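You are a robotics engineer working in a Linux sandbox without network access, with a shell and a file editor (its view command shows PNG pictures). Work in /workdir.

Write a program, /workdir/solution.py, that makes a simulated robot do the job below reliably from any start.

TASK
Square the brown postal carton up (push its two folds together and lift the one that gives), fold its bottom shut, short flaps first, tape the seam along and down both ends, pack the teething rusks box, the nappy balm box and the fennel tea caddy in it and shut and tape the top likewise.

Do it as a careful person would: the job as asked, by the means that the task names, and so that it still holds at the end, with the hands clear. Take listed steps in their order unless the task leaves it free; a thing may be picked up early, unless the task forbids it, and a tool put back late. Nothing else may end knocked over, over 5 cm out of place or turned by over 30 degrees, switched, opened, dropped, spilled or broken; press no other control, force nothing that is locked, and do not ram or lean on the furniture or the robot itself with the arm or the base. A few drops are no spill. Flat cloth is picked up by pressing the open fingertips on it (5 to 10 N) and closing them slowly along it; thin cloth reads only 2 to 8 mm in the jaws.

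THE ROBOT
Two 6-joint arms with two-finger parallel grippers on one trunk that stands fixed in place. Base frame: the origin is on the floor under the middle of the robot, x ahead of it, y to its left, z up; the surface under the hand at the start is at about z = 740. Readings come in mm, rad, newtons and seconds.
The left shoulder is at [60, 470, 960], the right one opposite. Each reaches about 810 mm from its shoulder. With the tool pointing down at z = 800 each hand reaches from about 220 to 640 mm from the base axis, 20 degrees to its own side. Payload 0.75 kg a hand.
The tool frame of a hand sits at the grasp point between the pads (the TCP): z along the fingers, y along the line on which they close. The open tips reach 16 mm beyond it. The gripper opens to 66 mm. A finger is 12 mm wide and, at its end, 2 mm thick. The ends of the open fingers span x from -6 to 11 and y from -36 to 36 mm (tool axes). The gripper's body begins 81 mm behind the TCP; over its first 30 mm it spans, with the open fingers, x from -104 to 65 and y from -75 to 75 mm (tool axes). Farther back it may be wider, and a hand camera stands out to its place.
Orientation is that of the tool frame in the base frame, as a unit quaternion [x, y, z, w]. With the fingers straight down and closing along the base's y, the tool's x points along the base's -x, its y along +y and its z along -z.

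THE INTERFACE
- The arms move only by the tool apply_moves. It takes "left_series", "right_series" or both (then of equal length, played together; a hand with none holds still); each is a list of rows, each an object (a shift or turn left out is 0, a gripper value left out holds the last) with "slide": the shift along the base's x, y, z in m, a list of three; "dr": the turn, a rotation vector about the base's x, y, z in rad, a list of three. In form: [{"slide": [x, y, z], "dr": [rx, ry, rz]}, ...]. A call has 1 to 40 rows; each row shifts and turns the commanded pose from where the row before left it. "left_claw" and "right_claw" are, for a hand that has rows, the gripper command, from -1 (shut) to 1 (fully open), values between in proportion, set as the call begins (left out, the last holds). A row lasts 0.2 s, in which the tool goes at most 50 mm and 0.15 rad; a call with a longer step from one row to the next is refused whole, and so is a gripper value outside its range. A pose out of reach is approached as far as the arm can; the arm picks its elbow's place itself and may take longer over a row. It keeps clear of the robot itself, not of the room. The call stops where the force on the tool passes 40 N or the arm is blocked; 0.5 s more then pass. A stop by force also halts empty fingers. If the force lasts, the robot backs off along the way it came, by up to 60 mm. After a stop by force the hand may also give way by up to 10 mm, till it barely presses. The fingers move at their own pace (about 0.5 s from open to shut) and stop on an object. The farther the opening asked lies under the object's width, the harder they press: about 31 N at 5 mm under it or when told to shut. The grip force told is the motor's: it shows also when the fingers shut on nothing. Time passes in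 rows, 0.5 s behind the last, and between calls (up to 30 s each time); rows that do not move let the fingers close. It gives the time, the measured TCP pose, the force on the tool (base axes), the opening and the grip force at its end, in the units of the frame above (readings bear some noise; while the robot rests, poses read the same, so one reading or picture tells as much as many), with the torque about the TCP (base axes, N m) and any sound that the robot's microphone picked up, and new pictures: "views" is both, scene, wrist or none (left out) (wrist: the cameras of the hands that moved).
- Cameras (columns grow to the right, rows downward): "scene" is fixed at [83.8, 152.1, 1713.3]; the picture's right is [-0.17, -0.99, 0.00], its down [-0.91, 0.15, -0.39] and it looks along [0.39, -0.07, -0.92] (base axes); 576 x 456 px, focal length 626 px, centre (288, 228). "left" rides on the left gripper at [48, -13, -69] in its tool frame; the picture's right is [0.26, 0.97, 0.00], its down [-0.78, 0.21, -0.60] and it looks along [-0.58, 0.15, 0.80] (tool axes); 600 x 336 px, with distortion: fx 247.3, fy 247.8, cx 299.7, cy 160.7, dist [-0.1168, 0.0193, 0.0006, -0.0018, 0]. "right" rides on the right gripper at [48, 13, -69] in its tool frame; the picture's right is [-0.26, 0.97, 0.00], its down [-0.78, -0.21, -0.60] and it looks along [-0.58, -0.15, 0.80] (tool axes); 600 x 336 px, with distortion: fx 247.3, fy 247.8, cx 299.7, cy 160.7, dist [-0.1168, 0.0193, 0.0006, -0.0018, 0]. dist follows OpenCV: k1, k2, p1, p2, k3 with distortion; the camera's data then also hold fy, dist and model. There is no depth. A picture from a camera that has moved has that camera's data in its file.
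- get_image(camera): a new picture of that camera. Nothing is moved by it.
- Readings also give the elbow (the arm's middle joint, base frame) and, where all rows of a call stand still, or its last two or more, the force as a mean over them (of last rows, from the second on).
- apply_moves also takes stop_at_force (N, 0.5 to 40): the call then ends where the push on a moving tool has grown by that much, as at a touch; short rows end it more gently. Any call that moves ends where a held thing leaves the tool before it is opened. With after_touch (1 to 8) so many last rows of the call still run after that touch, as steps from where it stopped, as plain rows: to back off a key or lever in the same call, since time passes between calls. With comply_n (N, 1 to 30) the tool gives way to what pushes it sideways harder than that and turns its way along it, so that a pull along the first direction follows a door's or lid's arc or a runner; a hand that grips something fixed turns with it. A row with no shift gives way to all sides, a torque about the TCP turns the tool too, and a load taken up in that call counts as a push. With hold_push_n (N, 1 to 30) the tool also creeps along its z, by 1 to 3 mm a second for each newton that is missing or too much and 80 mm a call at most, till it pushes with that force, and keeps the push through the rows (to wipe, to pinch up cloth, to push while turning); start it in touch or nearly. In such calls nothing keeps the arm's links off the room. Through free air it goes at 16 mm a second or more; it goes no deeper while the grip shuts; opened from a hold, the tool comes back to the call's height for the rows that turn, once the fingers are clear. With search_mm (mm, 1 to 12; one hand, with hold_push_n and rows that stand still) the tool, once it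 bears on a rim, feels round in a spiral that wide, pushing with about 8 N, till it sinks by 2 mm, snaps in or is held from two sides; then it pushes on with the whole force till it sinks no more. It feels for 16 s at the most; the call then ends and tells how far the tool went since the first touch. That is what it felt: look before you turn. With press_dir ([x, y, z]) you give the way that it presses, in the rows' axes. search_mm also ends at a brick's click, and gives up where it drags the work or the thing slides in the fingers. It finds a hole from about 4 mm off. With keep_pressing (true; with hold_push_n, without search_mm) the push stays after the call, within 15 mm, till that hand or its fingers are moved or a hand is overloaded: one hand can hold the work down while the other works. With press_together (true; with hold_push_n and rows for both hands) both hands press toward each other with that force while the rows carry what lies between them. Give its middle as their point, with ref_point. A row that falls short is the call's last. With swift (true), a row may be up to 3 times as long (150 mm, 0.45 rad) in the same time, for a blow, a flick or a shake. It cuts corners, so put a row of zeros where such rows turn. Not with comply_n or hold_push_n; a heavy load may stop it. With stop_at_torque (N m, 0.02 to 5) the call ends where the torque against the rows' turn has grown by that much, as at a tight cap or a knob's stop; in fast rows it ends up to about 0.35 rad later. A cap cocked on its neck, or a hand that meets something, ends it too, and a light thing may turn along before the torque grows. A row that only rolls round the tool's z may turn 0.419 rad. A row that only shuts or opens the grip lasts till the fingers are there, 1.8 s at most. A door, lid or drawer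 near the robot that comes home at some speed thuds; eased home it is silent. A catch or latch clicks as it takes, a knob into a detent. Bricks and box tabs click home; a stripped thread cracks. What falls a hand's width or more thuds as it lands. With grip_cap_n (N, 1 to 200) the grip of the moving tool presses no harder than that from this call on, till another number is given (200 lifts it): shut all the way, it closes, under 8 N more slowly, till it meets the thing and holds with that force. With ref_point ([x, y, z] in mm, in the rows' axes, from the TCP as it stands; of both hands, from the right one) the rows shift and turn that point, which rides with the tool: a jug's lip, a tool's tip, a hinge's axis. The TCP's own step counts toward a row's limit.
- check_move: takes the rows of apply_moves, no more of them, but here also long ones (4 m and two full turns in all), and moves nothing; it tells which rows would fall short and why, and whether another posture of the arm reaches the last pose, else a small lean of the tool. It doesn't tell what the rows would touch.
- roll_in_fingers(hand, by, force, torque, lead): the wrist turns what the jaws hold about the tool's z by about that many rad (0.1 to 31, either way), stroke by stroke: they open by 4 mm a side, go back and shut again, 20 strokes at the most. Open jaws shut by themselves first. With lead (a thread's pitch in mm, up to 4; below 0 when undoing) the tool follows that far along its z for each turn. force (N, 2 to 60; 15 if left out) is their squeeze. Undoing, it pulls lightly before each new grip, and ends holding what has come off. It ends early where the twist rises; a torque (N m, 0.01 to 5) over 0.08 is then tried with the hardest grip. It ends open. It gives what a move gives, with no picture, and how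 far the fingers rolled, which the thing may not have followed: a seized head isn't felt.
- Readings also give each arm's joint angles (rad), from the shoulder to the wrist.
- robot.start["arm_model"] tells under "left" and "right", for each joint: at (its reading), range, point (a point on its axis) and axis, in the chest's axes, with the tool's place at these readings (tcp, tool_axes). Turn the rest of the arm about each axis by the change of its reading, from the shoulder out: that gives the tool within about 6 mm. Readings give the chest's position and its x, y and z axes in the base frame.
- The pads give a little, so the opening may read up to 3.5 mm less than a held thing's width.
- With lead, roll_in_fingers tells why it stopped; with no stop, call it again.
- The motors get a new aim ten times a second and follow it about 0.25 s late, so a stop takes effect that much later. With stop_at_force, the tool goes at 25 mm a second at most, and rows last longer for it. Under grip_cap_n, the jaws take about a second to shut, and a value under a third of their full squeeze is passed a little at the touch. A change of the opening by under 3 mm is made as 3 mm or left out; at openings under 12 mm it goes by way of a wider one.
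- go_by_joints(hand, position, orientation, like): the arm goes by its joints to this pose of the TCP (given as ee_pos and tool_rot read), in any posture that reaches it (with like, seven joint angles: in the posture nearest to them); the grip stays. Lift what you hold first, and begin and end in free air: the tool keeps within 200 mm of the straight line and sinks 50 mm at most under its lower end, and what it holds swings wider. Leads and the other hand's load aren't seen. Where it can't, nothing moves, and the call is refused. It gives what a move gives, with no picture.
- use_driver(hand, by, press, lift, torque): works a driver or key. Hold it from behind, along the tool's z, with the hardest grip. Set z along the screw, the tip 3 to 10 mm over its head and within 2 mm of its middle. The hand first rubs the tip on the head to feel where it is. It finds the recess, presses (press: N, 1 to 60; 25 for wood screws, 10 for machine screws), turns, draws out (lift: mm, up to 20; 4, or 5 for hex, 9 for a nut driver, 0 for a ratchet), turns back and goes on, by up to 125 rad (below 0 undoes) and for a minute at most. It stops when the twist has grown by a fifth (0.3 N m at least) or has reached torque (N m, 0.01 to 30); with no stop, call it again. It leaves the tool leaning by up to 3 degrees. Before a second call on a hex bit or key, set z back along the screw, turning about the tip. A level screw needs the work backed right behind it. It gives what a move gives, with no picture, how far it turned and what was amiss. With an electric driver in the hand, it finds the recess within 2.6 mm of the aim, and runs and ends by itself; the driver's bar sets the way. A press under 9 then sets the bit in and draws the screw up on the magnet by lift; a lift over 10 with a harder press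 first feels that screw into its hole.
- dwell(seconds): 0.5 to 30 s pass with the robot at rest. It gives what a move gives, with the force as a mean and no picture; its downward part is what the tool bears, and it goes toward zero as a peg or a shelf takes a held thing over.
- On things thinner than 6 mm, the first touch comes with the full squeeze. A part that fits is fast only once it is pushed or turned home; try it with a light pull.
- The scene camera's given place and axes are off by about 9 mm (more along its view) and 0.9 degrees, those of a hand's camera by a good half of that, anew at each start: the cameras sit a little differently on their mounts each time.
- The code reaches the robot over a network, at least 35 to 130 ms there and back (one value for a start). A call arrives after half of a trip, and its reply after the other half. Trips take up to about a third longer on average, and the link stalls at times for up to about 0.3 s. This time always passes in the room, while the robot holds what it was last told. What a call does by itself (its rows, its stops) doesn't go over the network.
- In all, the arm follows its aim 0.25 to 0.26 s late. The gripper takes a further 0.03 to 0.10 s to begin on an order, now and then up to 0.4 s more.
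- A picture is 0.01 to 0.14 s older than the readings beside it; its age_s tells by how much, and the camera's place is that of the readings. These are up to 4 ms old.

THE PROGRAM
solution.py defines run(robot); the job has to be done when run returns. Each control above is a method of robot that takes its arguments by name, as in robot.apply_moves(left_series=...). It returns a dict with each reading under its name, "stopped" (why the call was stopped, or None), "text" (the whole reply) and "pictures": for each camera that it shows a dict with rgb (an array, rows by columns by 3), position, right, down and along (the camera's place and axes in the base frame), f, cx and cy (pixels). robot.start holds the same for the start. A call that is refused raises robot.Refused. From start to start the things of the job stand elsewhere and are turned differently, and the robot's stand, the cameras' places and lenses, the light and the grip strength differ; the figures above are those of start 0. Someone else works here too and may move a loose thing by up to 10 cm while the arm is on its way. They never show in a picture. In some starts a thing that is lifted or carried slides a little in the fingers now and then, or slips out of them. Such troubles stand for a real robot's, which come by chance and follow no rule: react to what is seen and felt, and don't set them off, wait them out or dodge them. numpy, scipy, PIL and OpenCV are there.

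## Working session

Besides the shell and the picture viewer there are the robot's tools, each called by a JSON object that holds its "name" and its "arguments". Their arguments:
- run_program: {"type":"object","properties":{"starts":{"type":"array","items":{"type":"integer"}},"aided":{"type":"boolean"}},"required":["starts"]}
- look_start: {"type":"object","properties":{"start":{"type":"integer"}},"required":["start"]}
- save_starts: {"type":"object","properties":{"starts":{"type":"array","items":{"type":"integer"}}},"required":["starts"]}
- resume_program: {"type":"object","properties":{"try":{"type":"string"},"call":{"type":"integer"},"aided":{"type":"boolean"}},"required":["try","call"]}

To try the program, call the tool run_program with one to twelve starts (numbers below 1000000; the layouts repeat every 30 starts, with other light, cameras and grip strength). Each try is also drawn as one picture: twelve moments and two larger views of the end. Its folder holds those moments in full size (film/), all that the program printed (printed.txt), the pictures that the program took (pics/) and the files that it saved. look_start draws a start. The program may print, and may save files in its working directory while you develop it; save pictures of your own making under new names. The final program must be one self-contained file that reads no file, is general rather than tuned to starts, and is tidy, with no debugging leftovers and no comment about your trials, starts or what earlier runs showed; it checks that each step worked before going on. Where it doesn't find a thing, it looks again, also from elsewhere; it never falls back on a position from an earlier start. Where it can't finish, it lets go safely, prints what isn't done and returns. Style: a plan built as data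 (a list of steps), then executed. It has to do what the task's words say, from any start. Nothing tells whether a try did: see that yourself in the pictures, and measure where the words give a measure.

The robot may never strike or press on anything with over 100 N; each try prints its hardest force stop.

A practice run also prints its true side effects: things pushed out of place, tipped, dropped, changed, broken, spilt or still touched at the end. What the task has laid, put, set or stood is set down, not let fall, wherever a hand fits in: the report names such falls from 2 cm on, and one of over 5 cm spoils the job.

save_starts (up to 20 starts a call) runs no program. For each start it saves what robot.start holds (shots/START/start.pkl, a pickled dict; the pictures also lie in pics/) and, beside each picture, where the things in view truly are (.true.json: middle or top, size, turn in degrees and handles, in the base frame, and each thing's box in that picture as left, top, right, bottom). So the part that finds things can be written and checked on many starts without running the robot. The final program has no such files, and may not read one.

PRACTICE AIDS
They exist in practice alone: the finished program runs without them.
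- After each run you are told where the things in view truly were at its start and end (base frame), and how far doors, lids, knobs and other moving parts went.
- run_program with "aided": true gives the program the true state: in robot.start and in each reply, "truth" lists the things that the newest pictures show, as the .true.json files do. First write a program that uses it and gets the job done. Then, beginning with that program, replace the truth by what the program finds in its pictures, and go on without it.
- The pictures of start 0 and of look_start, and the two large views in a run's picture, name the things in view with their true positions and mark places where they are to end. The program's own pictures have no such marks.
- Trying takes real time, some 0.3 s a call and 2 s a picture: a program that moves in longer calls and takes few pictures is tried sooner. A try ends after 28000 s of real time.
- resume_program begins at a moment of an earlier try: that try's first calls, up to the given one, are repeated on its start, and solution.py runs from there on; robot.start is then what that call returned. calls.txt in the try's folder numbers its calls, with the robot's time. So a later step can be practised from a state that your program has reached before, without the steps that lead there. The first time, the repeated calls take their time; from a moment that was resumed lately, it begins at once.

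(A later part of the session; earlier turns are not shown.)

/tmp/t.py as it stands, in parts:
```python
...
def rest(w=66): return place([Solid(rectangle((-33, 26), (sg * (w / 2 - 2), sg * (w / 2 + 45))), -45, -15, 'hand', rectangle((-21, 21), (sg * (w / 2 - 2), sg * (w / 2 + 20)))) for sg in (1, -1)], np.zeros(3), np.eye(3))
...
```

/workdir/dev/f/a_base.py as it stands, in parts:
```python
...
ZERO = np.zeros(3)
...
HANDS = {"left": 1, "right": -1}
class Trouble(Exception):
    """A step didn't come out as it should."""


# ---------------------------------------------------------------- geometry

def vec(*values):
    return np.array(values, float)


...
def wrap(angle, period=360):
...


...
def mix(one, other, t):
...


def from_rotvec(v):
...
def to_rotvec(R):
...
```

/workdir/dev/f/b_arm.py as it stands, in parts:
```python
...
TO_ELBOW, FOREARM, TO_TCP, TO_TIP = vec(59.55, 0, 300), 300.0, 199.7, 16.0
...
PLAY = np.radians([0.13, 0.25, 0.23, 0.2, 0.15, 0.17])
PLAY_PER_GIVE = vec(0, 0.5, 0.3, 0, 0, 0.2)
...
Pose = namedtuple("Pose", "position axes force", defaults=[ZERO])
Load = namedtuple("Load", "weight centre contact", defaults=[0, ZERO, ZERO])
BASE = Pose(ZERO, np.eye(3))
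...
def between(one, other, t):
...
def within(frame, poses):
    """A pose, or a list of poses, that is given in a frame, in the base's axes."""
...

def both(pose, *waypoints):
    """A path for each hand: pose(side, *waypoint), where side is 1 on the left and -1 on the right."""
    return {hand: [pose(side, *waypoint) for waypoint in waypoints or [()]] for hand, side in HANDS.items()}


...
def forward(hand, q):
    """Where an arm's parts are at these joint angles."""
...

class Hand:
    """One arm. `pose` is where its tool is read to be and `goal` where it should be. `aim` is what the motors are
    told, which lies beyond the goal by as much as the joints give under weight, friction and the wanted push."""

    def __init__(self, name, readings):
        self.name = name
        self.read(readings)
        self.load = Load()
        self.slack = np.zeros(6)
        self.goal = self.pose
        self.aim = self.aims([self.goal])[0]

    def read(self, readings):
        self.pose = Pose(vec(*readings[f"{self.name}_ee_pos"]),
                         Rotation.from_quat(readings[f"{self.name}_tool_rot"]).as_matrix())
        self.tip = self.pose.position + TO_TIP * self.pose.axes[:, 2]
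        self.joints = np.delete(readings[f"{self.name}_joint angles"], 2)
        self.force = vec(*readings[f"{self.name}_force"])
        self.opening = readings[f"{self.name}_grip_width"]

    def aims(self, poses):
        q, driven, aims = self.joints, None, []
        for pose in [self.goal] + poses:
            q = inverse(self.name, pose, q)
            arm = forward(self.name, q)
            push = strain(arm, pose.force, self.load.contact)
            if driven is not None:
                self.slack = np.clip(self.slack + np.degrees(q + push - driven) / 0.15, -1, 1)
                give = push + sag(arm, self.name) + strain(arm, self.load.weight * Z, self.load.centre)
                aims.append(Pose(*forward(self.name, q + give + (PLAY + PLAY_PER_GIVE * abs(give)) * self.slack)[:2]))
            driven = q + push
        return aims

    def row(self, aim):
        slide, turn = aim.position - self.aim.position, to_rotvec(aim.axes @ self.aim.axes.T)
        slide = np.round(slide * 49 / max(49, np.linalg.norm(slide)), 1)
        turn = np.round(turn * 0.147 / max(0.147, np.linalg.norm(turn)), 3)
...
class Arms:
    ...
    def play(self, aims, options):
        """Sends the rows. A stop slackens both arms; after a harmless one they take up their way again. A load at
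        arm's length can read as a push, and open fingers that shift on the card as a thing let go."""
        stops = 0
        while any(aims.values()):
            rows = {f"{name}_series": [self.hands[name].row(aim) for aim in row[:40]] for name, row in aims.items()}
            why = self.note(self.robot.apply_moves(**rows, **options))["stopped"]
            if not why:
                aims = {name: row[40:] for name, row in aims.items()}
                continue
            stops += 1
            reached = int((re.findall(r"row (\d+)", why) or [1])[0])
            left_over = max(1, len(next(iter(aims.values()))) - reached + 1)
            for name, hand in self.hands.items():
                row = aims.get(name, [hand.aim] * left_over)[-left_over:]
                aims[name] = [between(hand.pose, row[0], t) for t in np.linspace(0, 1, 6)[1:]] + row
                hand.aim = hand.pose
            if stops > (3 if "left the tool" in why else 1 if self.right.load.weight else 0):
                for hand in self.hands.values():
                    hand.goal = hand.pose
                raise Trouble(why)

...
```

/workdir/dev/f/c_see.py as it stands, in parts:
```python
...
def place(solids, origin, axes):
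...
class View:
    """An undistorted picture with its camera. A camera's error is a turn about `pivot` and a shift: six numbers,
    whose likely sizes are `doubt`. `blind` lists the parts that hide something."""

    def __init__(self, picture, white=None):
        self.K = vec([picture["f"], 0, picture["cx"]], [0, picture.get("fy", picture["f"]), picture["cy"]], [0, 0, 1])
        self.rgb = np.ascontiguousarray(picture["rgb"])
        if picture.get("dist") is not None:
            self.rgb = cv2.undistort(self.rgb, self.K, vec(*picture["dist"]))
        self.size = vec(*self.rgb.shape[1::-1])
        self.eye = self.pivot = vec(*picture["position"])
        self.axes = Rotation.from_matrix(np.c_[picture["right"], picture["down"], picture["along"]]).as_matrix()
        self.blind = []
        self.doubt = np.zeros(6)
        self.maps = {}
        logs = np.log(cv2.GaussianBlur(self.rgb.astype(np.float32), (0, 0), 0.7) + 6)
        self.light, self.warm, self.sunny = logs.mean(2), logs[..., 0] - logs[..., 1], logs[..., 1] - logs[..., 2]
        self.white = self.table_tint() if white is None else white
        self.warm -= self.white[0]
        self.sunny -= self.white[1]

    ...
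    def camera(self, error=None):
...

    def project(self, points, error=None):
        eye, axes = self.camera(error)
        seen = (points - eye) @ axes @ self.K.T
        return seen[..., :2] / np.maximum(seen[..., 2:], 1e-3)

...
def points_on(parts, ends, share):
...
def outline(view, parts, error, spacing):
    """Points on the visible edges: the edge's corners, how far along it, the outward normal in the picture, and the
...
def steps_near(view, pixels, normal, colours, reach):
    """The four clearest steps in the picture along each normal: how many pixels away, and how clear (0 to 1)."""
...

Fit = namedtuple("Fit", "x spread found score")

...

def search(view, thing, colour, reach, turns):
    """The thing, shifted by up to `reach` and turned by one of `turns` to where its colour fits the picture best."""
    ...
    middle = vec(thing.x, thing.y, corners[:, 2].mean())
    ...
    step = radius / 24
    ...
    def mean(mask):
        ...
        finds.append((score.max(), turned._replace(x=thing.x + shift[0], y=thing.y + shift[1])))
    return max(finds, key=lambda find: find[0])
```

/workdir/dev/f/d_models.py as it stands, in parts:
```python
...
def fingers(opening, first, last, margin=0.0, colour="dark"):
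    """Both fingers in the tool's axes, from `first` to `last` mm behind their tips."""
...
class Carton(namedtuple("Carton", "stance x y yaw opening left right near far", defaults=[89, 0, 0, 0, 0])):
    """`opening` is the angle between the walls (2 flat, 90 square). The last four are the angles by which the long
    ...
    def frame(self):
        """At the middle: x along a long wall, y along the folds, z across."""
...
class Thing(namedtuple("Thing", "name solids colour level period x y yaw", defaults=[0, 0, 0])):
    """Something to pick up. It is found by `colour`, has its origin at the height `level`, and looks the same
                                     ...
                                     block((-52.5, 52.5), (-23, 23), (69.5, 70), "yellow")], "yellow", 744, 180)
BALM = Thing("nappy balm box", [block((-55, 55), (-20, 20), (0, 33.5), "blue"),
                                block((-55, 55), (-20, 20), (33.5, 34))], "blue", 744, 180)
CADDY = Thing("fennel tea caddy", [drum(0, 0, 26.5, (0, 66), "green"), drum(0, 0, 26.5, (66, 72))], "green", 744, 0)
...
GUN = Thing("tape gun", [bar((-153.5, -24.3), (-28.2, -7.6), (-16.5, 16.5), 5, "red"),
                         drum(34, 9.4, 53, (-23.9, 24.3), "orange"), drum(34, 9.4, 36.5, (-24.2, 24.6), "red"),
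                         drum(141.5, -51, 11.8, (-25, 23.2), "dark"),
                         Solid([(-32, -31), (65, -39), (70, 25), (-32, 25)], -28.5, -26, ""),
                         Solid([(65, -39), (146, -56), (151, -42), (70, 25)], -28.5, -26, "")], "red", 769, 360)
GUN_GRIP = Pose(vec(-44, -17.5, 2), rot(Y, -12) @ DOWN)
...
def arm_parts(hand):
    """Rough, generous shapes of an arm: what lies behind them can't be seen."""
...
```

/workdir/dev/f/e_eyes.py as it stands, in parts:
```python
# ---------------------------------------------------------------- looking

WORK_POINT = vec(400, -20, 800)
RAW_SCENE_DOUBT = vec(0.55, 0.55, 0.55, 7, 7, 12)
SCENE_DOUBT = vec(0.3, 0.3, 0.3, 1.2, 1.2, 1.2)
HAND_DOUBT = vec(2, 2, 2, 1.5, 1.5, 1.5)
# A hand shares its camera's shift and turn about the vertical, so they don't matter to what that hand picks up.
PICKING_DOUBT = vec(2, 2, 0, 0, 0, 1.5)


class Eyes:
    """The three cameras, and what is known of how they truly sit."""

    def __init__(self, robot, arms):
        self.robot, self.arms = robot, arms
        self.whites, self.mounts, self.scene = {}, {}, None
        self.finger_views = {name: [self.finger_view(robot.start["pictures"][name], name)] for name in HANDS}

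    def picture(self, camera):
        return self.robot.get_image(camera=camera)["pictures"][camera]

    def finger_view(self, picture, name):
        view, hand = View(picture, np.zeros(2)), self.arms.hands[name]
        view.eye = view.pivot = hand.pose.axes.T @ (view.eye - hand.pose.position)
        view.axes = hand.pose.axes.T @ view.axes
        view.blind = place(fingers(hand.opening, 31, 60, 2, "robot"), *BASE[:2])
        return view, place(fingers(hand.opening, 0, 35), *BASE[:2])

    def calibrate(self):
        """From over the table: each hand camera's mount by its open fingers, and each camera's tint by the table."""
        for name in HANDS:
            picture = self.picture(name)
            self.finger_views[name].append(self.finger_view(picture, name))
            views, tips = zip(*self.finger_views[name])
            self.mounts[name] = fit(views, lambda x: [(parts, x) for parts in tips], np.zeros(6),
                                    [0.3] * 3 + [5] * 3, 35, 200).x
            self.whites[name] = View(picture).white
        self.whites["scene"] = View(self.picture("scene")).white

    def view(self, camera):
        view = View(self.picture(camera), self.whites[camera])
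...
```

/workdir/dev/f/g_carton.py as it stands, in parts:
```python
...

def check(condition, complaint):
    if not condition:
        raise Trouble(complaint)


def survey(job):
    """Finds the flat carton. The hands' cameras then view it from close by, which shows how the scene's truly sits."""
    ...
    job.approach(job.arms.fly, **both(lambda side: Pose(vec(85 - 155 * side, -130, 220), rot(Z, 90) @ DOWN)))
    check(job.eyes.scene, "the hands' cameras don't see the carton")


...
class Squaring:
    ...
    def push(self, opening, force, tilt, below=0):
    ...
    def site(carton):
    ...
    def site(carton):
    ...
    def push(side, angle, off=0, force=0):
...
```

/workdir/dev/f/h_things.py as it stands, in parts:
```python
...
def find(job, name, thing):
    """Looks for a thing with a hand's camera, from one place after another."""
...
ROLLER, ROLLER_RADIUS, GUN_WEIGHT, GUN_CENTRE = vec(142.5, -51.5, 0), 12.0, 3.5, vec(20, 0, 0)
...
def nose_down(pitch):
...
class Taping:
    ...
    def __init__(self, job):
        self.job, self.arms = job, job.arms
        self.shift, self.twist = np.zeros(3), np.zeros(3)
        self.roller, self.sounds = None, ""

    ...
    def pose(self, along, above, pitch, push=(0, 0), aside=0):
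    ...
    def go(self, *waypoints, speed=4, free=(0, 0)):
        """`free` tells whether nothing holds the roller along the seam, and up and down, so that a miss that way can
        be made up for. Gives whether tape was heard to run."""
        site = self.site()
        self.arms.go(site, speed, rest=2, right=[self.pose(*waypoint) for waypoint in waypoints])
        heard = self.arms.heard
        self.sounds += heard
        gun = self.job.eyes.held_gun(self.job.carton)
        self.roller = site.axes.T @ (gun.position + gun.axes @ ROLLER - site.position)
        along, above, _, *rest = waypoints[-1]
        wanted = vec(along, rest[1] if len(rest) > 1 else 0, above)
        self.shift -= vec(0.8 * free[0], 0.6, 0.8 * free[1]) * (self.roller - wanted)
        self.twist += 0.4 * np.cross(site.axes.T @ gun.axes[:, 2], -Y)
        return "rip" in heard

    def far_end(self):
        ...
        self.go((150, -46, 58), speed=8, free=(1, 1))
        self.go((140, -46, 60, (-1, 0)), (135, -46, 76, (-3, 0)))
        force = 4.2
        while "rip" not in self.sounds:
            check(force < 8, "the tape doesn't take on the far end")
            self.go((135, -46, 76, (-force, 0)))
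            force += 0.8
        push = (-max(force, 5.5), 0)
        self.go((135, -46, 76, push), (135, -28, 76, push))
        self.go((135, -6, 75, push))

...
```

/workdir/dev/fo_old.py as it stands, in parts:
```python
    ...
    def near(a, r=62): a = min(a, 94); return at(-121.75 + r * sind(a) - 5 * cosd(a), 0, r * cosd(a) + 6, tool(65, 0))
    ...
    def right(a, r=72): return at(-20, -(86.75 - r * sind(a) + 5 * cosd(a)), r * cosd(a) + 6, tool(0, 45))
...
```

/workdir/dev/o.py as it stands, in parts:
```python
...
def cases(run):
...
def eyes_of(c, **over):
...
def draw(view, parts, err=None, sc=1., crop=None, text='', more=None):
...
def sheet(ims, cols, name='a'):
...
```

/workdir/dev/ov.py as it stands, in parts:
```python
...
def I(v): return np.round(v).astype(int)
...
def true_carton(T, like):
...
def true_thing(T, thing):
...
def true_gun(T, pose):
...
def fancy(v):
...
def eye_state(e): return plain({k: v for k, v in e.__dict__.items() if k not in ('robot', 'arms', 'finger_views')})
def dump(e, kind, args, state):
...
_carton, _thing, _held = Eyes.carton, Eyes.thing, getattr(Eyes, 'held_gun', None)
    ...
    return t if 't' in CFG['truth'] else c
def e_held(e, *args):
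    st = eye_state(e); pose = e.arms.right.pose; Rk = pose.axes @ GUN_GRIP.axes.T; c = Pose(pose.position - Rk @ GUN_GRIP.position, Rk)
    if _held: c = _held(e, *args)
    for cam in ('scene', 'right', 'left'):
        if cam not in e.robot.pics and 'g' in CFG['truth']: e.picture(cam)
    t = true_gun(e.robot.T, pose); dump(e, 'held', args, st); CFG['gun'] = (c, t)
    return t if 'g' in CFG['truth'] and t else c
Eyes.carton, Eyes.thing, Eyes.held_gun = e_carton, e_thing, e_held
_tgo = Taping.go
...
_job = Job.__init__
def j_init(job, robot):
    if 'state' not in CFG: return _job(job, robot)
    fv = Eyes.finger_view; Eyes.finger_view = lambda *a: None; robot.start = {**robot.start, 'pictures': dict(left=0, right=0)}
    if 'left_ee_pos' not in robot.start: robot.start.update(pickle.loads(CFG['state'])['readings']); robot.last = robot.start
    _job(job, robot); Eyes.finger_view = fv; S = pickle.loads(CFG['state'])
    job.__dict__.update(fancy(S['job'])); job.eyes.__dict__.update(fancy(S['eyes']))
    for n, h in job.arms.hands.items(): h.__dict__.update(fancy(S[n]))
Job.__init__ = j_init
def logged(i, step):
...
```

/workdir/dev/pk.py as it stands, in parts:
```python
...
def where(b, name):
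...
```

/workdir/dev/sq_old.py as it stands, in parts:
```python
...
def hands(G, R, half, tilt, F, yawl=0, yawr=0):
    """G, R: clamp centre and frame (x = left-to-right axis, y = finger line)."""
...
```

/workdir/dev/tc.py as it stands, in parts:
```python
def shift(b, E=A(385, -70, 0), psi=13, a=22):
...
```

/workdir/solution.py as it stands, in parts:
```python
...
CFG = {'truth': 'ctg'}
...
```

```bash
cd /workdir; cp -r dev/f dev/f_079; cp dev/ov.py dev/ov_079.py; python3 - <<'E'
p='dev/f/b_arm.py'; s=open(p).read()
a=s.index('class Hand:'); b=s.index('    def aims(self, poses):')
s=s[:a]+'''class Hand:
    """One arm. `reading` is where its tool is read to be, `pose` where it is given the joints' `offsets`, and `goal`
    where it should be. `aim` is what the motors are told, which lies beyond the goal by as much as the joints give
    under weight, friction and the wanted push."""

    def __init__(self, name, readings):
        self.name = name
        self.offsets, self.slack = np.zeros((2, 6))
        self.read(readings)
        self.load = Load()
        self.goal = self.pose
        self.aim = self.aims([self.goal])[0]

    def read(self, readings):
        self.reading = Pose(vec(*readings[f"{self.name}_ee_pos"]),
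                            Rotation.from_quat(readings[f"{self.name}_tool_rot"]).as_matrix())
        self.angles = np.delete(readings[f"{self.name}_joint angles"], 2)
        self.force = vec(*readings[f"{self.name}_force"])
        self.opening = readings[f"{self.name}_grip_width"]
        self.correct(self.offsets)

    def correct(self, offsets):
        self.offsets, self.joints = offsets, self.angles + offsets
        told, true = forward(self.name, self.angles), forward(self.name, self.joints)
        self.pose = Pose(self.reading.position + true.position - told.position,
                         true.axes @ told.axes.T @ self.reading.axes)
        self.tip = self.pose.position + TO_TIP * self.pose.axes[:, 2]

'''+s[b:]
s=s.replace('''                aims.append(Pose(*forward(self.name, q + give + (PLAY + PLAY_PER_GIVE * abs(give)) * self.slack)[:2]))
''','''                give += (PLAY + PLAY_PER_GIVE * abs(give)) * self.slack
                aims.append(Pose(*forward(self.name, q + give - self.offsets)[:2]))
''')
s=s.replace('''[between(hand.pose, row[0], t) for t in np.linspace(0, 1, 6)[1:]] + row
                hand.aim = hand.pose''','''[between(hand.reading, row[0], t) for t in np.linspace(0, 1, 6)[1:]] + row
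                hand.aim = hand.reading''')
open(p,'w').write(s)

p='dev/f/c_see.py'; s=open(p).read()
s=s.replace('''    """An undistorted picture with its camera. A camera's error is a turn about `pivot` and a shift: six numbers,
    whose likely sizes are `doubt`. `blind` lists the parts that hide something."""
''','''    """An undistorted picture with its camera. A camera's error is six numbers: a turn about `pivot` and a shift.
    `blind` lists the parts that hide something."""
''').replace("        self.doubt = np.zeros(6)\n","")
a=s.index('Fit = namedtuple'); b=s.index('def search(')
s=s[:a]+'''Fit = namedtuple("Fit", "x cov found score")


def fit(views, model, guess, cov, start=None):
    """Moves a model's parameters, known with this covariance, until its edges lie on those in the pictures.

    model(x) gives the parts, and `views` maps the place in x of each camera's error to its view. The result has the
    parameters, their covariance, the share of the outline that was found in each view, and a score to compare by."""
    variances, directions = np.linalg.eigh(cov)
    root = (directions * np.sqrt(np.abs(variances)))[:, variances > 1e-8]
    strayed = np.linalg.pinv(root) @ ((guess if start is None else start) - guess)
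    random, count = np.random.default_rng(0), len(strayed)
    for farthest, tries, spacing in ((45, 120, 8), (10, 10, 5), (4, 1, 5))[0 if start is None else 1:]:
        x = guess + root @ strayed
        parts, nudged = model(x), [(near, model(near)) for near in x + 0.05 * root.T]
        rows = []
        for k, view in views.items():
            ends, share, normal, colours = outline(view, parts, x[k:k + 6], spacing)
            if len(ends):
                pixels = view.project(points_on(parts, ends, share), x[k:k + 6])
                shifted = vec(*[view.project(points_on(other, ends, share), near[k:k + 6]) for near, other in nudged])
                slopes = ((shifted - pixels) * normal).sum(2).T / 0.05
                reach = np.clip(2.5 * np.sqrt((slopes ** 2).sum(1).mean()), 4, farthest)
                rows.append((slopes, *steps_near(view, pixels, normal, colours, reach), np.full(len(ends), reach),
                             (colours != "") | (colours == "").all(), np.full(len(ends), k)))
        if not rows:
            return Fit(guess, cov, np.zeros(len(views)), 0.0)
        slopes, steps, clear, reach, rim, source = map(np.concatenate, zip(*rows))
        weight = np.where(rim, 1, 0.5) / 6
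        products = (slopes[:, :, None] * slopes[:, None]).reshape(len(slopes), -1)
        moves = random.normal(size=(tries, count))
        moves *= np.minimum(1, 0.6 * reach.max() / np.sqrt(((moves @ slopes.T) ** 2).mean(1) + 1e-9))[:, None]
        moves[0] = 0
        for width in np.geomspace(max(1.5, reach.max() / 4), 1.2, 12):
            miss = steps - (moves @ slopes.T)[..., None]
            pull = clear * np.exp(-0.5 * (miss / width) ** 2)
            support = pull.sum(2)
            pull *= (weight / (support + 0.2) / width ** 2)[..., None]
            curvature = (pull.sum(2) @ products).reshape(tries, count, -1) + np.eye(count)
            moves += np.linalg.solve(curvature, ((pull * miss).sum(2) @ slopes - strayed - moves)[..., None])[..., 0]
        scores = np.log1p(support / 0.2) @ weight - 0.5 * ((strayed + moves) ** 2).sum(1)
        best = np.argmax(scores)
        strayed = strayed + moves[best]
    found = vec(*[((support[best] > 0.15) & rim)[source == k].sum() / max(1, rim[source == k].sum()) for k in views])
    return Fit(guess + root @ strayed, root @ np.linalg.inv(curvature[best]) @ root.T, found, scores[best])


'''+s[b:]
s=s.replace('''    return max(finds, key=lambda find: find[0])
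''','''    return max(finds, key=lambda find: find[0])[1]
''')
open(p,'w').write(s)

open('dev/f/e_eyes.py','w').write('''# ---------------------------------------------------------------- looking

# What the robot learns about itself from its pictures, with how far each number may be off at first: the scene
# camera's error, and for each hand its joints' offsets and its camera's error in the tool's axes.
SCENE, JOINTS, MOUNT = slice(0, 6), {"left": slice(6, 12), "right": slice(18, 24)}, {"left": slice(12, 18),
                                                                                     "right": slice(24, 30)}
FIRST_DOUBT = np.r_[0.55, 0.55, 0.55, 7, 7, 12, [0.6, 0.5, 0.5, 1.5, 1.5, 1.5, 0.3, 0.3, 0.3, 1, 1, 1] * 2]
# How far a camera may be off beyond that in any one picture.
SCENE_DOUBT, HAND_DOUBT = np.repeat([0.03, 0.4], 3), np.repeat([0.25, 0.8], 3)

Model = namedtuple("Model", "parts guess sigma")


class Eyes:
    """The three cameras, and what is known of how they and the arms truly sit."""

    def __init__(self, robot, arms):
        self.robot, self.arms = robot, arms
        self.whites = {}
        self.errors, self.cov = np.zeros(30), np.diag(FIRST_DOUBT ** 2)

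    def picture(self, camera):
        return self.robot.get_image(camera=camera)["pictures"][camera]

    def calibrate(self):
        """From over the table: each hand camera's mount by its open fingers, and each camera's tint by the table."""
        self.whites["scene"] = View(self.picture("scene")).white
        for name, hand in self.arms.hands.items():
            view = View(self.picture(name))
            self.whites[name] = view.white
            view.into(inverted(hand.reading), ZERO)
            view.blind = place(fingers(hand.opening, 31, 60, 2, "robot"), *BASE[:2])
            tips = place(fingers(hand.opening, 0, 35), *BASE[:2])
            self.errors[MOUNT[name]] = fit({0: view}, lambda x: tips, np.zeros(6), np.diag([0.09] * 3 + [25] * 3)).x

    def view(self, camera):
        """A new picture. Its `links` tell how its camera's error hangs on the robot's errors."""
        view = View(self.picture(camera), self.whites[camera])
        view.blind = [part for name, hand in self.arms.hands.items() if name != camera for part in arm_parts(hand)]
        view.links = np.zeros((6, 30))
        if camera in HANDS:
            hand = self.arms.hands[camera]
            view.into(inverted(hand.reading), ZERO)
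            view.correct(self.errors[MOUNT[camera]])
            view.into(hand.pose, hand.pose.position)
            view.blind += place(fingers(hand.opening, -1, 80, 1.5, "robot"), *hand.pose[:2])
            jacobian = forward(camera, hand.joints).jacobian
            view.links[:, JOINTS[camera]] = np.r_[jacobian[3:], np.radians(1000 * jacobian[:3])]
            view.links[:, MOUNT[camera]] = np.kron(np.eye(2), hand.pose.axes)
            view.doubt = HAND_DOUBT
        else:
            view.correct(self.errors[SCENE])
            view.links[:, SCENE] = np.eye(6)
            view.doubt = SCENE_DOUBT
        return view

    def locate(self, views, models):
        """Picks the model that suits the first view best, fits it to all views, and learns from where the cameras
        turn out to be. Gives the model's index and parameters, which the cameras' errors follow, or None."""
        count = len(models[0].guess)
        places = {count + 6 * k: view for k, view in enumerate(views)}
        links = np.vstack([np.zeros((count, 30))] + [view.links for view in views])
        tried = []
        for model in models:
            guess = np.r_[model.guess, np.zeros(6 * len(views))]
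            cov = links @ self.cov @ links.T + np.diag(np.hstack([model.sigma] + [view.doubt for view in views]) ** 2)
            tried.append((fit({count: views[0]}, model.parts, guess, cov), guess, cov))
        index = np.argmax([found.score for found, _, _ in tried])
        found, guess, cov = tried[index]
        if found.found[0] < 0.5:
            return None
        for k in list(places)[1:]:
            found = fit({k: places[k]}, models[index].parts, found.x, found.cov)
        if views[1:]:
            found = fit(places, models[index].parts, guess, cov, found.x)
        gain = self.cov @ links.T @ np.linalg.pinv(cov)
        self.errors = self.errors + gain @ (found.x - guess)
        self.cov = mix(self.cov - gain @ (cov - found.cov) @ gain.T, np.diag(FIRST_DOUBT ** 2), 0.004)
        for name, hand in self.arms.hands.items():
            hand.correct(np.radians(self.errors[JOINTS[name]]))
        return index, found.x

    def carton(self, expected, cameras):
        """The carton, taken to be about as in one of the expected states, or shifted from there."""
        def model(carton):
            flat, lying = carton.opening < 6, carton.stance == "lying"
            return Model(lambda x: Carton(carton.stance, *x[:8]).parts(), carton[1:],
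                         [15, 15, 4, 6 if lying and not flat else 2] + [0 if lying else 8] * 4)

        views = [self.view(camera) for camera in ("scene", *cameras)]
        guesses = [*expected, *(search(views[0], carton, "kraft", 160, range(-35, 36, 7)) for carton in expected)]
        found = self.locate(views, [model(carton) for carton in guesses])
        check(found, "the carton isn't to be seen as expected")
        return Carton(guesses[found[0]].stance, *found[1][:8])

    def thing(self, camera, thing, reach):
        """A thing that is about where it is given, or up to `reach` from there; None if it isn't seen."""
        view = self.view(camera)
        rough = search(view, thing, thing.colour, reach, range(0, thing.period, 10) if thing.period else [0])
        found = self.locate([view], [Model(lambda x: Thing(*thing[:-3], *x[:3]).parts(), guess[-3:],
                                           [8, 8, 6 if thing.period else 0]) for guess in (thing, rough)])
        if found:
            x, y, yaw = found[1][:3]
            return thing._replace(x=x, y=y, yaw=thing.yaw + wrap(yaw - thing.yaw, thing.period or 360))

    def held_gun(self, carton, slip):
        """The gun in the right hand, the carton under it, and the gun's `slip`: its turn and shift in the fingers."""
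        hand = self.arms.right.pose

        def gun(x):
            axes = from_rotvec(np.radians(x[9:12])) @ hand.axes @ GUN_GRIP.axes.T @ from_rotvec(np.radians(x[3:6]))
            return Pose(hand.position + x[12:15] + axes @ (x[6:9] - GUN_GRIP.position), axes)

        def shut(x):
            return Carton(carton.stance, *x[:3], carton.opening, 89.5, 89.5, 92, 92)

        model = Model(lambda x: place(GUN.solids, *gun(x)[:2]) + shut(x).parts(), [*carton[1:4], *slip],
                      [3, 3, 1, 1, 1, 6, 3, 0.7, 2])
        found = self.locate([self.view(camera) for camera in ("right", "scene", "left")], [model])
        check(found, "the tape gun isn't to be seen in the hand")
        return gun(found[1]), shut(found[1]), found[1][3:9]
''')
p='dev/f/c_see.py'; s=open(p).read()
s=s.replace('''    def project(self, points, error=None):''','''    def into(self, frame, pivot):
        self.eye, self.axes, _ = within(frame, Pose(self.eye, self.axes))
        self.pivot = pivot

    def project(self, points, error=None):''')
open(p,'w').write(s)
p='dev/f/b_arm.py'; s=open(p).read()
s=s.replace('''def both(pose, *waypoints):''','''def inverted(frame):
    return Pose(-frame.axes.T @ frame.position, frame.axes.T)


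def both(pose, *waypoints):''')
open(p,'w').write(s)
p='dev/f/g_carton.py'; s=open(p).read()
s=s.replace('''def check(condition, complaint):
    if not condition:
        raise Trouble(complaint)


''','').replace('''    check(job.eyes.scene, "the hands' cameras don't see the carton")\n''','')
open(p,'w').write(s)
p='dev/f/a_base.py'; s=open(p).read()
s=s.replace('''should."""

''','''should."""


def check(condition, complaint):
    if not condition:
        raise Trouble(complaint)

''')
open(p,'w').write(s)
E
cat > dev/rp.py <<'E'
# replay the looks of recorded runs through the running calibration: rp.py RUN[,RUN] [v=kinds] [show=n,n]
exec(open('/workdir/dev/o.py').read())
O=dict(a.split('=') for a in sys.argv[2:]); ims=[]
_loc=Eyes.locate; LAST={}
def loc2(e,views,models):
    r=_loc(e,views,models); LAST.update(views=views,models=models,r=r); return r
Eyes.locate=loc2
for run in sys.argv[1].split(','):
  errors=None; E={'carton':[],'thing':[],'held':[]}; last=-99; t0=time.process_time(); C=cases(run); miss=[]
  for c in C:
    if c['n']>int(O.get('to',9999)): break
    e=eyes_of(c)
    if errors is None:
        errors,cov=np.zeros(30),np.diag(FIRST_DOUBT**2)
        for n in HANDS:
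            if 'mounts' in c['eyes']: m=c['eyes']['mounts'][n]; errors[MOUNT[n]]=np.r_[m[:3],m[3:]-np.cross(np.radians(m[:3]),vec(48,-13*HANDS[n],-69))]
            else: errors[MOUNT[n]]=e.errors[MOUNT[n]]
    e.errors,e.cov=errors,cov
    for n,h in e.arms.hands.items(): h.correct(np.radians(errors[JOINTS[n]]))
    a=fancy(c['args']); d=None; k=c['kind']
    try:
      if k=='carton':
        r=e.carton(*a); t=true_carton(c['T'],r)
        if t: d=vec(*r[1:])-vec(*t[1:])
      elif k=='thing':
        r=e.thing(*a); t=true_thing(c['T'],a[1]); check(r or not t,a[1].name[:6])
        if t: d=vec(*r[-3:])-vec(*t[-3:])
      else:
        if c['n']-last>20: slip=np.zeros(6); cc=a[0]
        last=c['n']; t=true_gun(c['T'],e.arms.right.pose); g,cc,slip=e.held_gun(cc,slip); tc=true_carton(c['T'],cc)
        loc=lambda g,k: k.site().axes.T@(g.position+g.axes@ROLLER-k.site().position)
        if t and tc: d=np.r_[loc(g,cc)-loc(t,tc),np.degrees(cc.site().axes.T@to_rotvec(g.axes@t.axes.T)),slip]
    except Trouble as x: miss.append((c['n'],str(x)[:12]))
    errors,cov=e.errors,e.cov
    if d is not None: E[k].append(np.r_[c['n'],np.nan_to_num(d)])
    if k[0] in O.get('v','') and d is not None: print(c['n'],c['step'][:9],len(LAST['views']),I(np.nan_to_num(d)))
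    if str(c['n']) in O.get('show','').split(','):
        m=LAST['models'][LAST['r'][0] if LAST['r'] else -1]; x=LAST['r'][1] if LAST['r'] else np.r_[m.guess,np.zeros(18)]; n=len(m.guess)
        ims+=[draw(v,m.parts(x),x[n+6*j:n+6*j+6],1.3 if v.size[1]>400 else 1,(500,330),c['n']) for j,v in enumerate(LAST['views'])]
  print(run,'miss',miss,'%.1fs'%((time.process_time()-t0)/len(C)),'dq',errors[6:12],errors[18:24])
  for k,L in E.items():
    if L: L=np.array(L)[k=='carton':,:9 if k=='carton' else 7]; print(' ',k,'rms',np.sqrt((L[:,1:]**2).mean(0)),'max',I(np.abs(L[:,1:]).max(0)),'at',I(L[np.abs(L[:,1:]).argmax(0),0]))
if ims: sheet(ims,3)
E
cat > dev/RP <<'E'
#!/bin/bash
export OMP_NUM_THREADS=1 OPENBLAS_NUM_THREADS=1
a=$1; b=$2; shift; shift
(python3 /workdir/dev/rp.py $a "$@" > /tmp/a.txt 2>&1 & python3 /workdir/dev/rp.py $b "$@" > /tmp/b.txt 2>&1; wait); cat /tmp/a.txt /tmp/b.txt | sed 's/  */ /g; s/\[ /[/g'
E
chmod +x dev/RP; time dev/RP 079_start30,079_start31,079_start37 079_start42,079_start43,079_start49
```

```text
079_start30 miss [(322, 'nappy ')] 0.6s dq [0.2 0.1 -0.4 -0.4 -0.2 0.4] [-0.2 -0.2 0.2 -0.5 0.2 0. ]
 carton rms [1.3 1.5 0.4 0.5 2. 1.3 1.4 2. ] max [3 3 1 1 7 3 5 8] at [267 14 47 287 399 273 140 140]
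 thing rms [3.6 1.2 0.3] max [6 2 1] at [301 427 326]
 held rms [1.5 1.6 2.3 0.7 0.5 0.9] max [4 4 6 2 1 2] at [156 164 236 518 236 180]
079_start31 miss [] 0.6s dq [0.3 -0.1 -0.4 0.8 -0.5 2.4] [-0.1 0.1 0. -0.6 0.6 0.9]
 carton rms [1.7 3. 0.4 0.7 1.7 1.5 1.4 2.1] max [4 6 1 3 4 5 5 8] at [104 282 48 48 269 269 141 141]
 thing rms [3.4 3.1 0.4] max [6 5 1] at [303 305 427]
 held rms [1.6 1.8 1.6 0.6 0.4 0.6] max [4 4 3 1 1 2] at [540 181 511 536 448 257]
079_start37 miss [(321, 'nappy '), (329, 'nappy ')] 0.6s dq [0.7 0.4 -0.4 -1.8 -0.4 0.3] [1. 0.1 0.1 -2.6 -0.2 0.7]
 carton rms [1.5 1.9 0.4 0.5 2.4 2.2 1.9 1.5] max [3 7 1 1 10 10 5 5] at [374 9 47 122 272 272 127 429]
 thing rms [3.9 1.4 0.4] max [6 2 1] at [300 304 142]
 held rms [1.2 1.4 2.8 0.5 0.4 0.6] max [4 4 5 1 1 1] at [214 477 255 159 537 504]
079_start42 miss [] 0.6s dq [-0.5 0.4 -0.6 0.7 -0.8 2.2] [0.7 -0.1 0.2 -1. -3.2 -0.1]
 carton rms [5. 1.8 0.4 0.5 2.4 3.7 1.6 1.5] max [7 6 1 2 10 11 5 5] at [419 65 86 65 546 270 120 120]
 thing rms [8.8 1.3 0.2] max [12 2 0] at [424 426 319]
 held rms [2.3 1.6 1.7 0.5 0.3 0.9] max [5 4 5 2 1 2] at [233 157 506 519 515 523]
079_start43 miss [] 0.6s dq [0.5 -0.2 -0.3 -0.2 -0.2 -0.8] [-1.2 -0.5 0.3 1.5 1.4 -0.5]
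 carton rms [1.9 4.6 0.3 1.5 2.3 1.8 1.1 1.8] max [3 25 1 8 8 5 4 7] at [91 70 99 70 269 275 142 142]
 thing rms [1.8 2.4 0.6] max [3 5 1] at [345 303 427]
 held rms [1.9 2.4 2.8 1.1 0.7 1.4] max [5 5 7 2 1 3] at [254 205 524 186 524 213]
079_start49 miss [] 0.6s dq [-0.3 0.1 -0.1 1. -0.4 2.6] [0.6 0.1 0. -0.6 -1.9 -1.8]
 carton rms [2.3 2.1 0.3 0.5 0.7 1.9 2.6 1.1] max [3 3 1 1 2 8 7 3] at [151 9 88 122 134 151 116 122]
 thing rms [7.5 2.1 0.6] max [9 3 1] at [154 158 156]
 held rms [2.5 1.6 3. 0.7 0.4 1.2] max [4 3 4 1 1 2] at [199 203 187 171 199 175]
real	3m5.497s
user	5m30.409s
sys	0m0.620s
```

```bash
cd /workdir; export OMP_NUM_THREADS=1; python3 dev/rp.py 079_start43 to=75 show=9,65,70,74 v=c | sed 's/  */ /g; s/\[ /[/g'; cp pics/a.png pics/b.png;  python3 dev/rp.py 079_start37 to=330 show=300,304,321,323,325,329 v=t | sed 's/  */ /g; s/\[ /[/g'
```

```text
5 survey 1 [23 -8 0 1 0 0 0 0]
9 survey 3 [3 -1 0 0 0 0 0 0]
14 drag_into 3 [0 0 0 0 0 0 0 0]
26 drag_into 1 [2 1 0 1 0 0 0 0]
31 square_up 3 [0 0 0 0 0 0 0 0]
47 square_up 1 [-2 0 0 2 0 0 0 0]
70 square_up 1 [1 25 0 -8 0 0 0 0]
079_start43 miss [] 0.0s dq [0.5 -0.2 -0.2 -0.4 0.4 -1.1] [-0.4 -0.1 -0.2 1.4 0.9 -0.1]
 carton rms [1.6 10.4 0.3 3.4 0. 0. 0. 0. ] max [3 25 0 8 0 0 0 0] at [9 70 26 70 9 9 9 9]
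142 tape_seam 1 [6 -1 -1]
144 tape_seam 1 [3 -1 -1]
146 tape_seam 1 [3 0 -1]
300 pack 1 [6 0 0]
302 pack 1 [4 2 0]
304 pack 1 [4 2 0]
323 pack 1 [5 2 0]
325 pack 1 [3 1 0]
079_start37 miss [(321, 'nappy '), (329, 'nappy ')] 0.3s dq [0.6 0.2 -0.4 -1.9 -0.4 0.3] [1.1 0.2 0.1 -2.6 -0.2 0.6]
 carton rms [1.5 2.2 0.5 0.5 2.7 2.6 2.2 1.3] max [2 7 1 1 10 10 5 5] at [47 9 47 122 272 272 127 139]
 thing rms [4.2 1.4 0.5] max [6 2 1] at [300 304 142]
 held rms [1.1 1. 2.7 0.4 0.4 0.5] max [4 3 5 1 1 1] at [214 214 255 159 231 214]
```

View /workdir/pics/b.png

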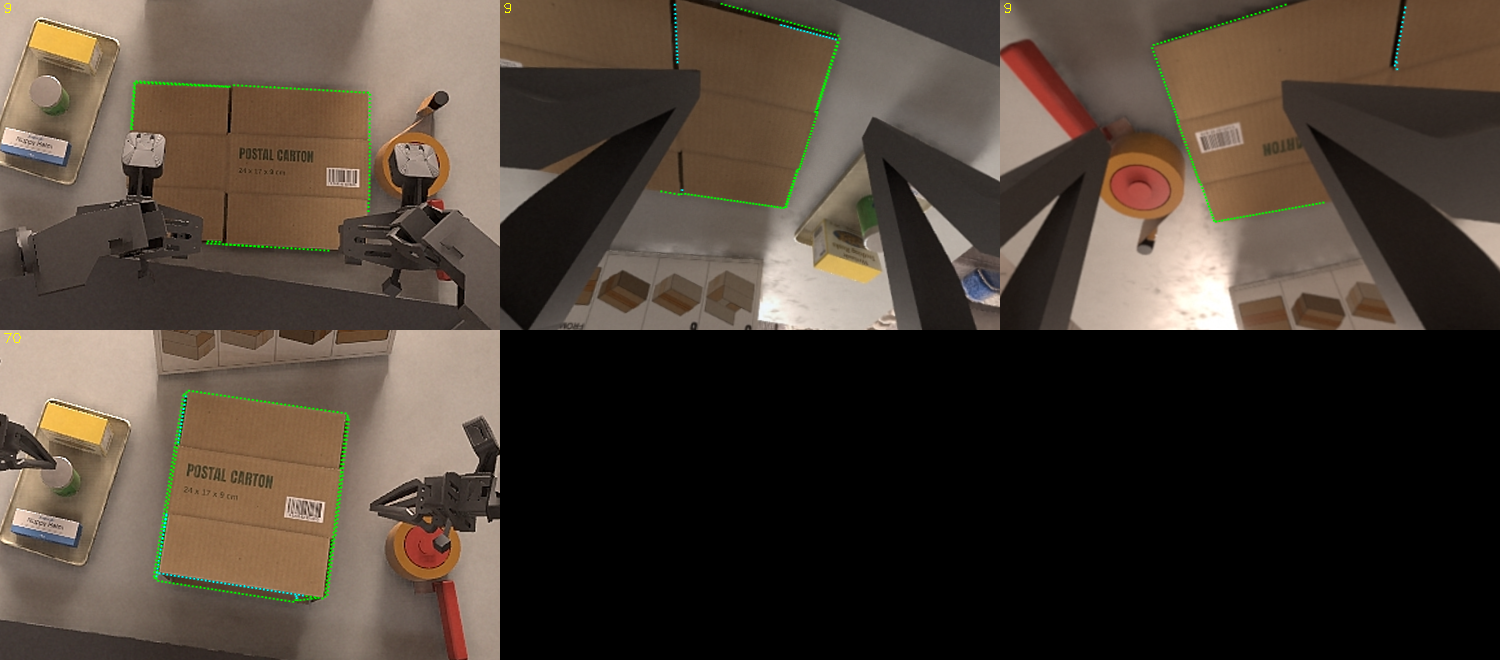

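View /workdir/pics/a.png

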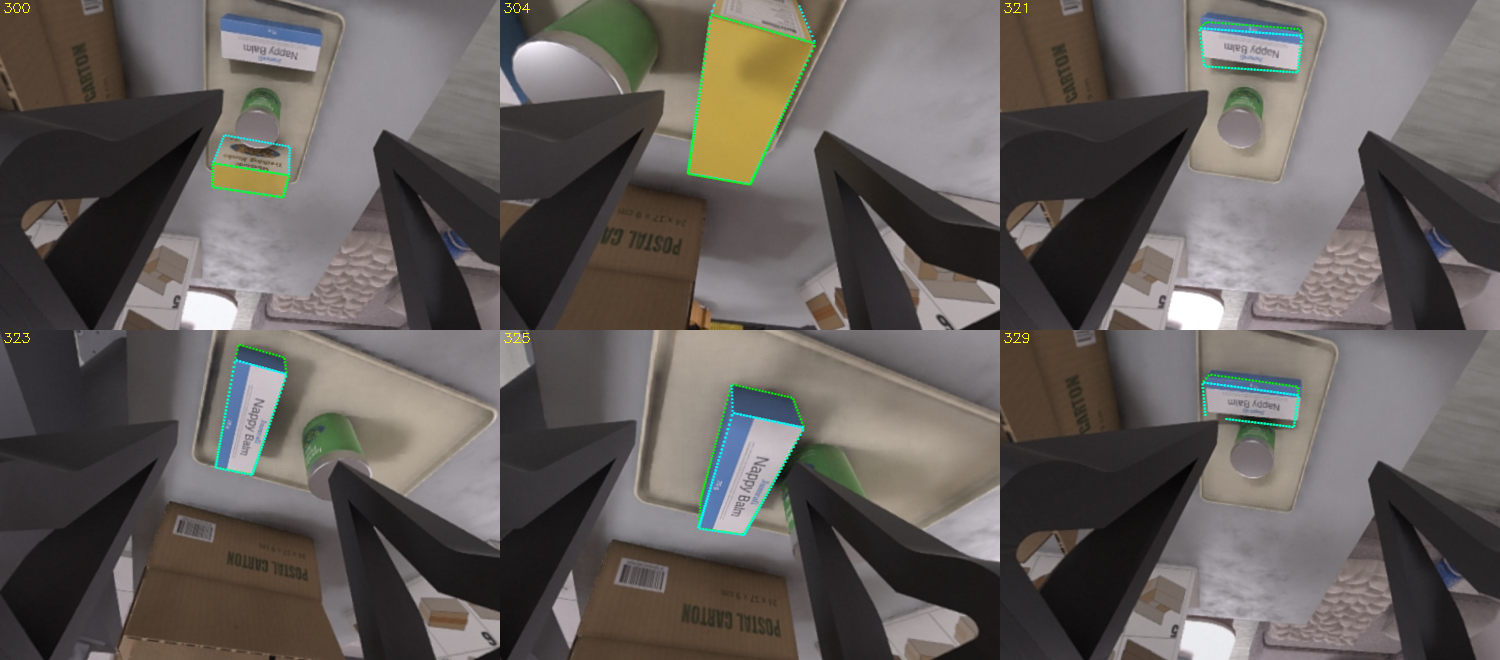

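```bash
cd /workdir; python3 - <<'E'
p='dev/f/d_models.py'; s=open(p).read()
s=s.replace('(0, 33.5), "blue")','(0, 32), "blue")').replace('(-20, 20), (33.5, 34))','(-20, 20), (32, 34))')
open(p,'w').write(s)
p='dev/f/e_eyes.py'; s=open(p).read()
s=s.replace('Model = namedtuple("Model", "parts guess sigma")','Model = namedtuple("Model", "parts guess sigma handicap", defaults=[0])')
s=s.replace('np.argmax([found.score for found, _, _ in tried])','np.argmax([found.score - model.handicap for model, (found, _, _) in zip(models, tried)])')
s=s.replace('''+ [0 if lying else 8] * 4)''','''+ [0 if lying else 8] * 4,
                         0 if carton in expected else 5)''')
open(p,'w').write(s)
p='dev/f/h_things.py'; s=open(p).read()
s=s.replace('''        self.shift, self.twist = np.zeros(3), np.zeros(3)
''','''        self.shift, self.twist, self.slip = np.zeros(3), np.zeros(3), np.zeros(6)
''')
s=s.replace('''        site = self.site()
        self.arms.go(site, speed, rest=2, right=[self.pose(*waypoint) for waypoint in waypoints])
        heard = self.arms.heard
        self.sounds += heard
        gun = self.job.eyes.held_gun(self.job.carton)
        self.roller = site.axes.T @ (gun.position + gun.axes @ ROLLER - site.position)
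        along, above, _, *rest = waypoints[-1]
        wanted = vec(along, rest[1] if len(rest) > 1 else 0, above)
        self.shift -= vec(0.8 * free[0], 0.6, 0.8 * free[1]) * (self.roller - wanted)
        self.twist += 0.4 * np.cross(site.axes.T @ gun.axes[:, 2], -Y)
''','''        self.arms.go(self.site(), speed, rest=2, right=[self.pose(*waypoint) for waypoint in waypoints])
        heard = self.arms.heard
        self.sounds += heard
        gun, self.job.carton, self.slip = self.job.eyes.held_gun(self.job.carton, self.slip)
        gun = within(inverted(self.site()), gun)
        self.roller = gun.position + gun.axes @ ROLLER
        along, above, pitch, *rest = waypoints[-1]
        wanted = vec(along, rest[1] if len(rest) > 1 else 0, above)
        self.shift -= vec(0.8 * free[0], 0.6, 0.8 * free[1]) * (self.roller - wanted)
        self.twist += 0.4 * vec(1, all(free), 1) * to_rotvec(nose_down(pitch) @ gun.axes.T)
''')
s=s.replace('''        self.go((140, -46, 60, (-1, 0)), (135, -46, 76, (-3, 0)))
        force = 4.2
        while "rip" not in self.sounds:
            check(force < 8, "the tape doesn't take on the far end")
            self.go((135, -46, 76, (-force, 0)))
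            force += 0.8
        push = (-max(force, 5.5), 0)
        self.go((135, -46, 76, push), (135, -28, 76, push))
        self.go((135, -6, 75, push))''','''        pitch, force = 77, 3
        self.go((140, -46, 60, (-1, 0)), (135, -46, pitch, (-force, 0)))
        while "rip" not in self.sounds:
            pitch, force = pitch + 1, force + 1
            check(force < 9, "the tape doesn't take on the far end")
            self.go((135, -46, pitch, (-force, 0)))
        push = (-max(force + 0.8, 5.5), 0)
        self.go((135, -46, pitch, push), (135, -28, pitch, push))
        self.go((135, -6, pitch - 2, push))''')
open(p,'w').write(s)

p='dev/ov.py'; s=open(p).read()
a=s.index('def e_held('); b=s.index('Eyes.carton, Eyes.thing, Eyes.held_gun =')
s=s[:a]+'''def e_held(e, *args):
    st = eye_state(e)
    try: r = _held(e, *args)
    finally: dump(e, 'held', args, st)
    t = true_gun(e.robot.T, e.arms.right.pose); CFG['gun'] = (r[0], t)
    return (t, *r[1:]) if 'g' in CFG['truth'] and t else r
'''+s[b:]
a=s.index('    fv = Eyes.finger_view'); b=s.index("    job.__dict__.update(fancy(S['job']))")
s=s[:a]+'''    S = pickle.loads(CFG['state'])
    if 'left_ee_pos' not in robot.start: robot.start = robot.last = {**robot.start, **S['readings']}
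    _job(job, robot)
'''+s[b:]
open(p,'w').write(s)
E
dev/B halt=1; grep -c "" solution.py
```

```text
1792
```

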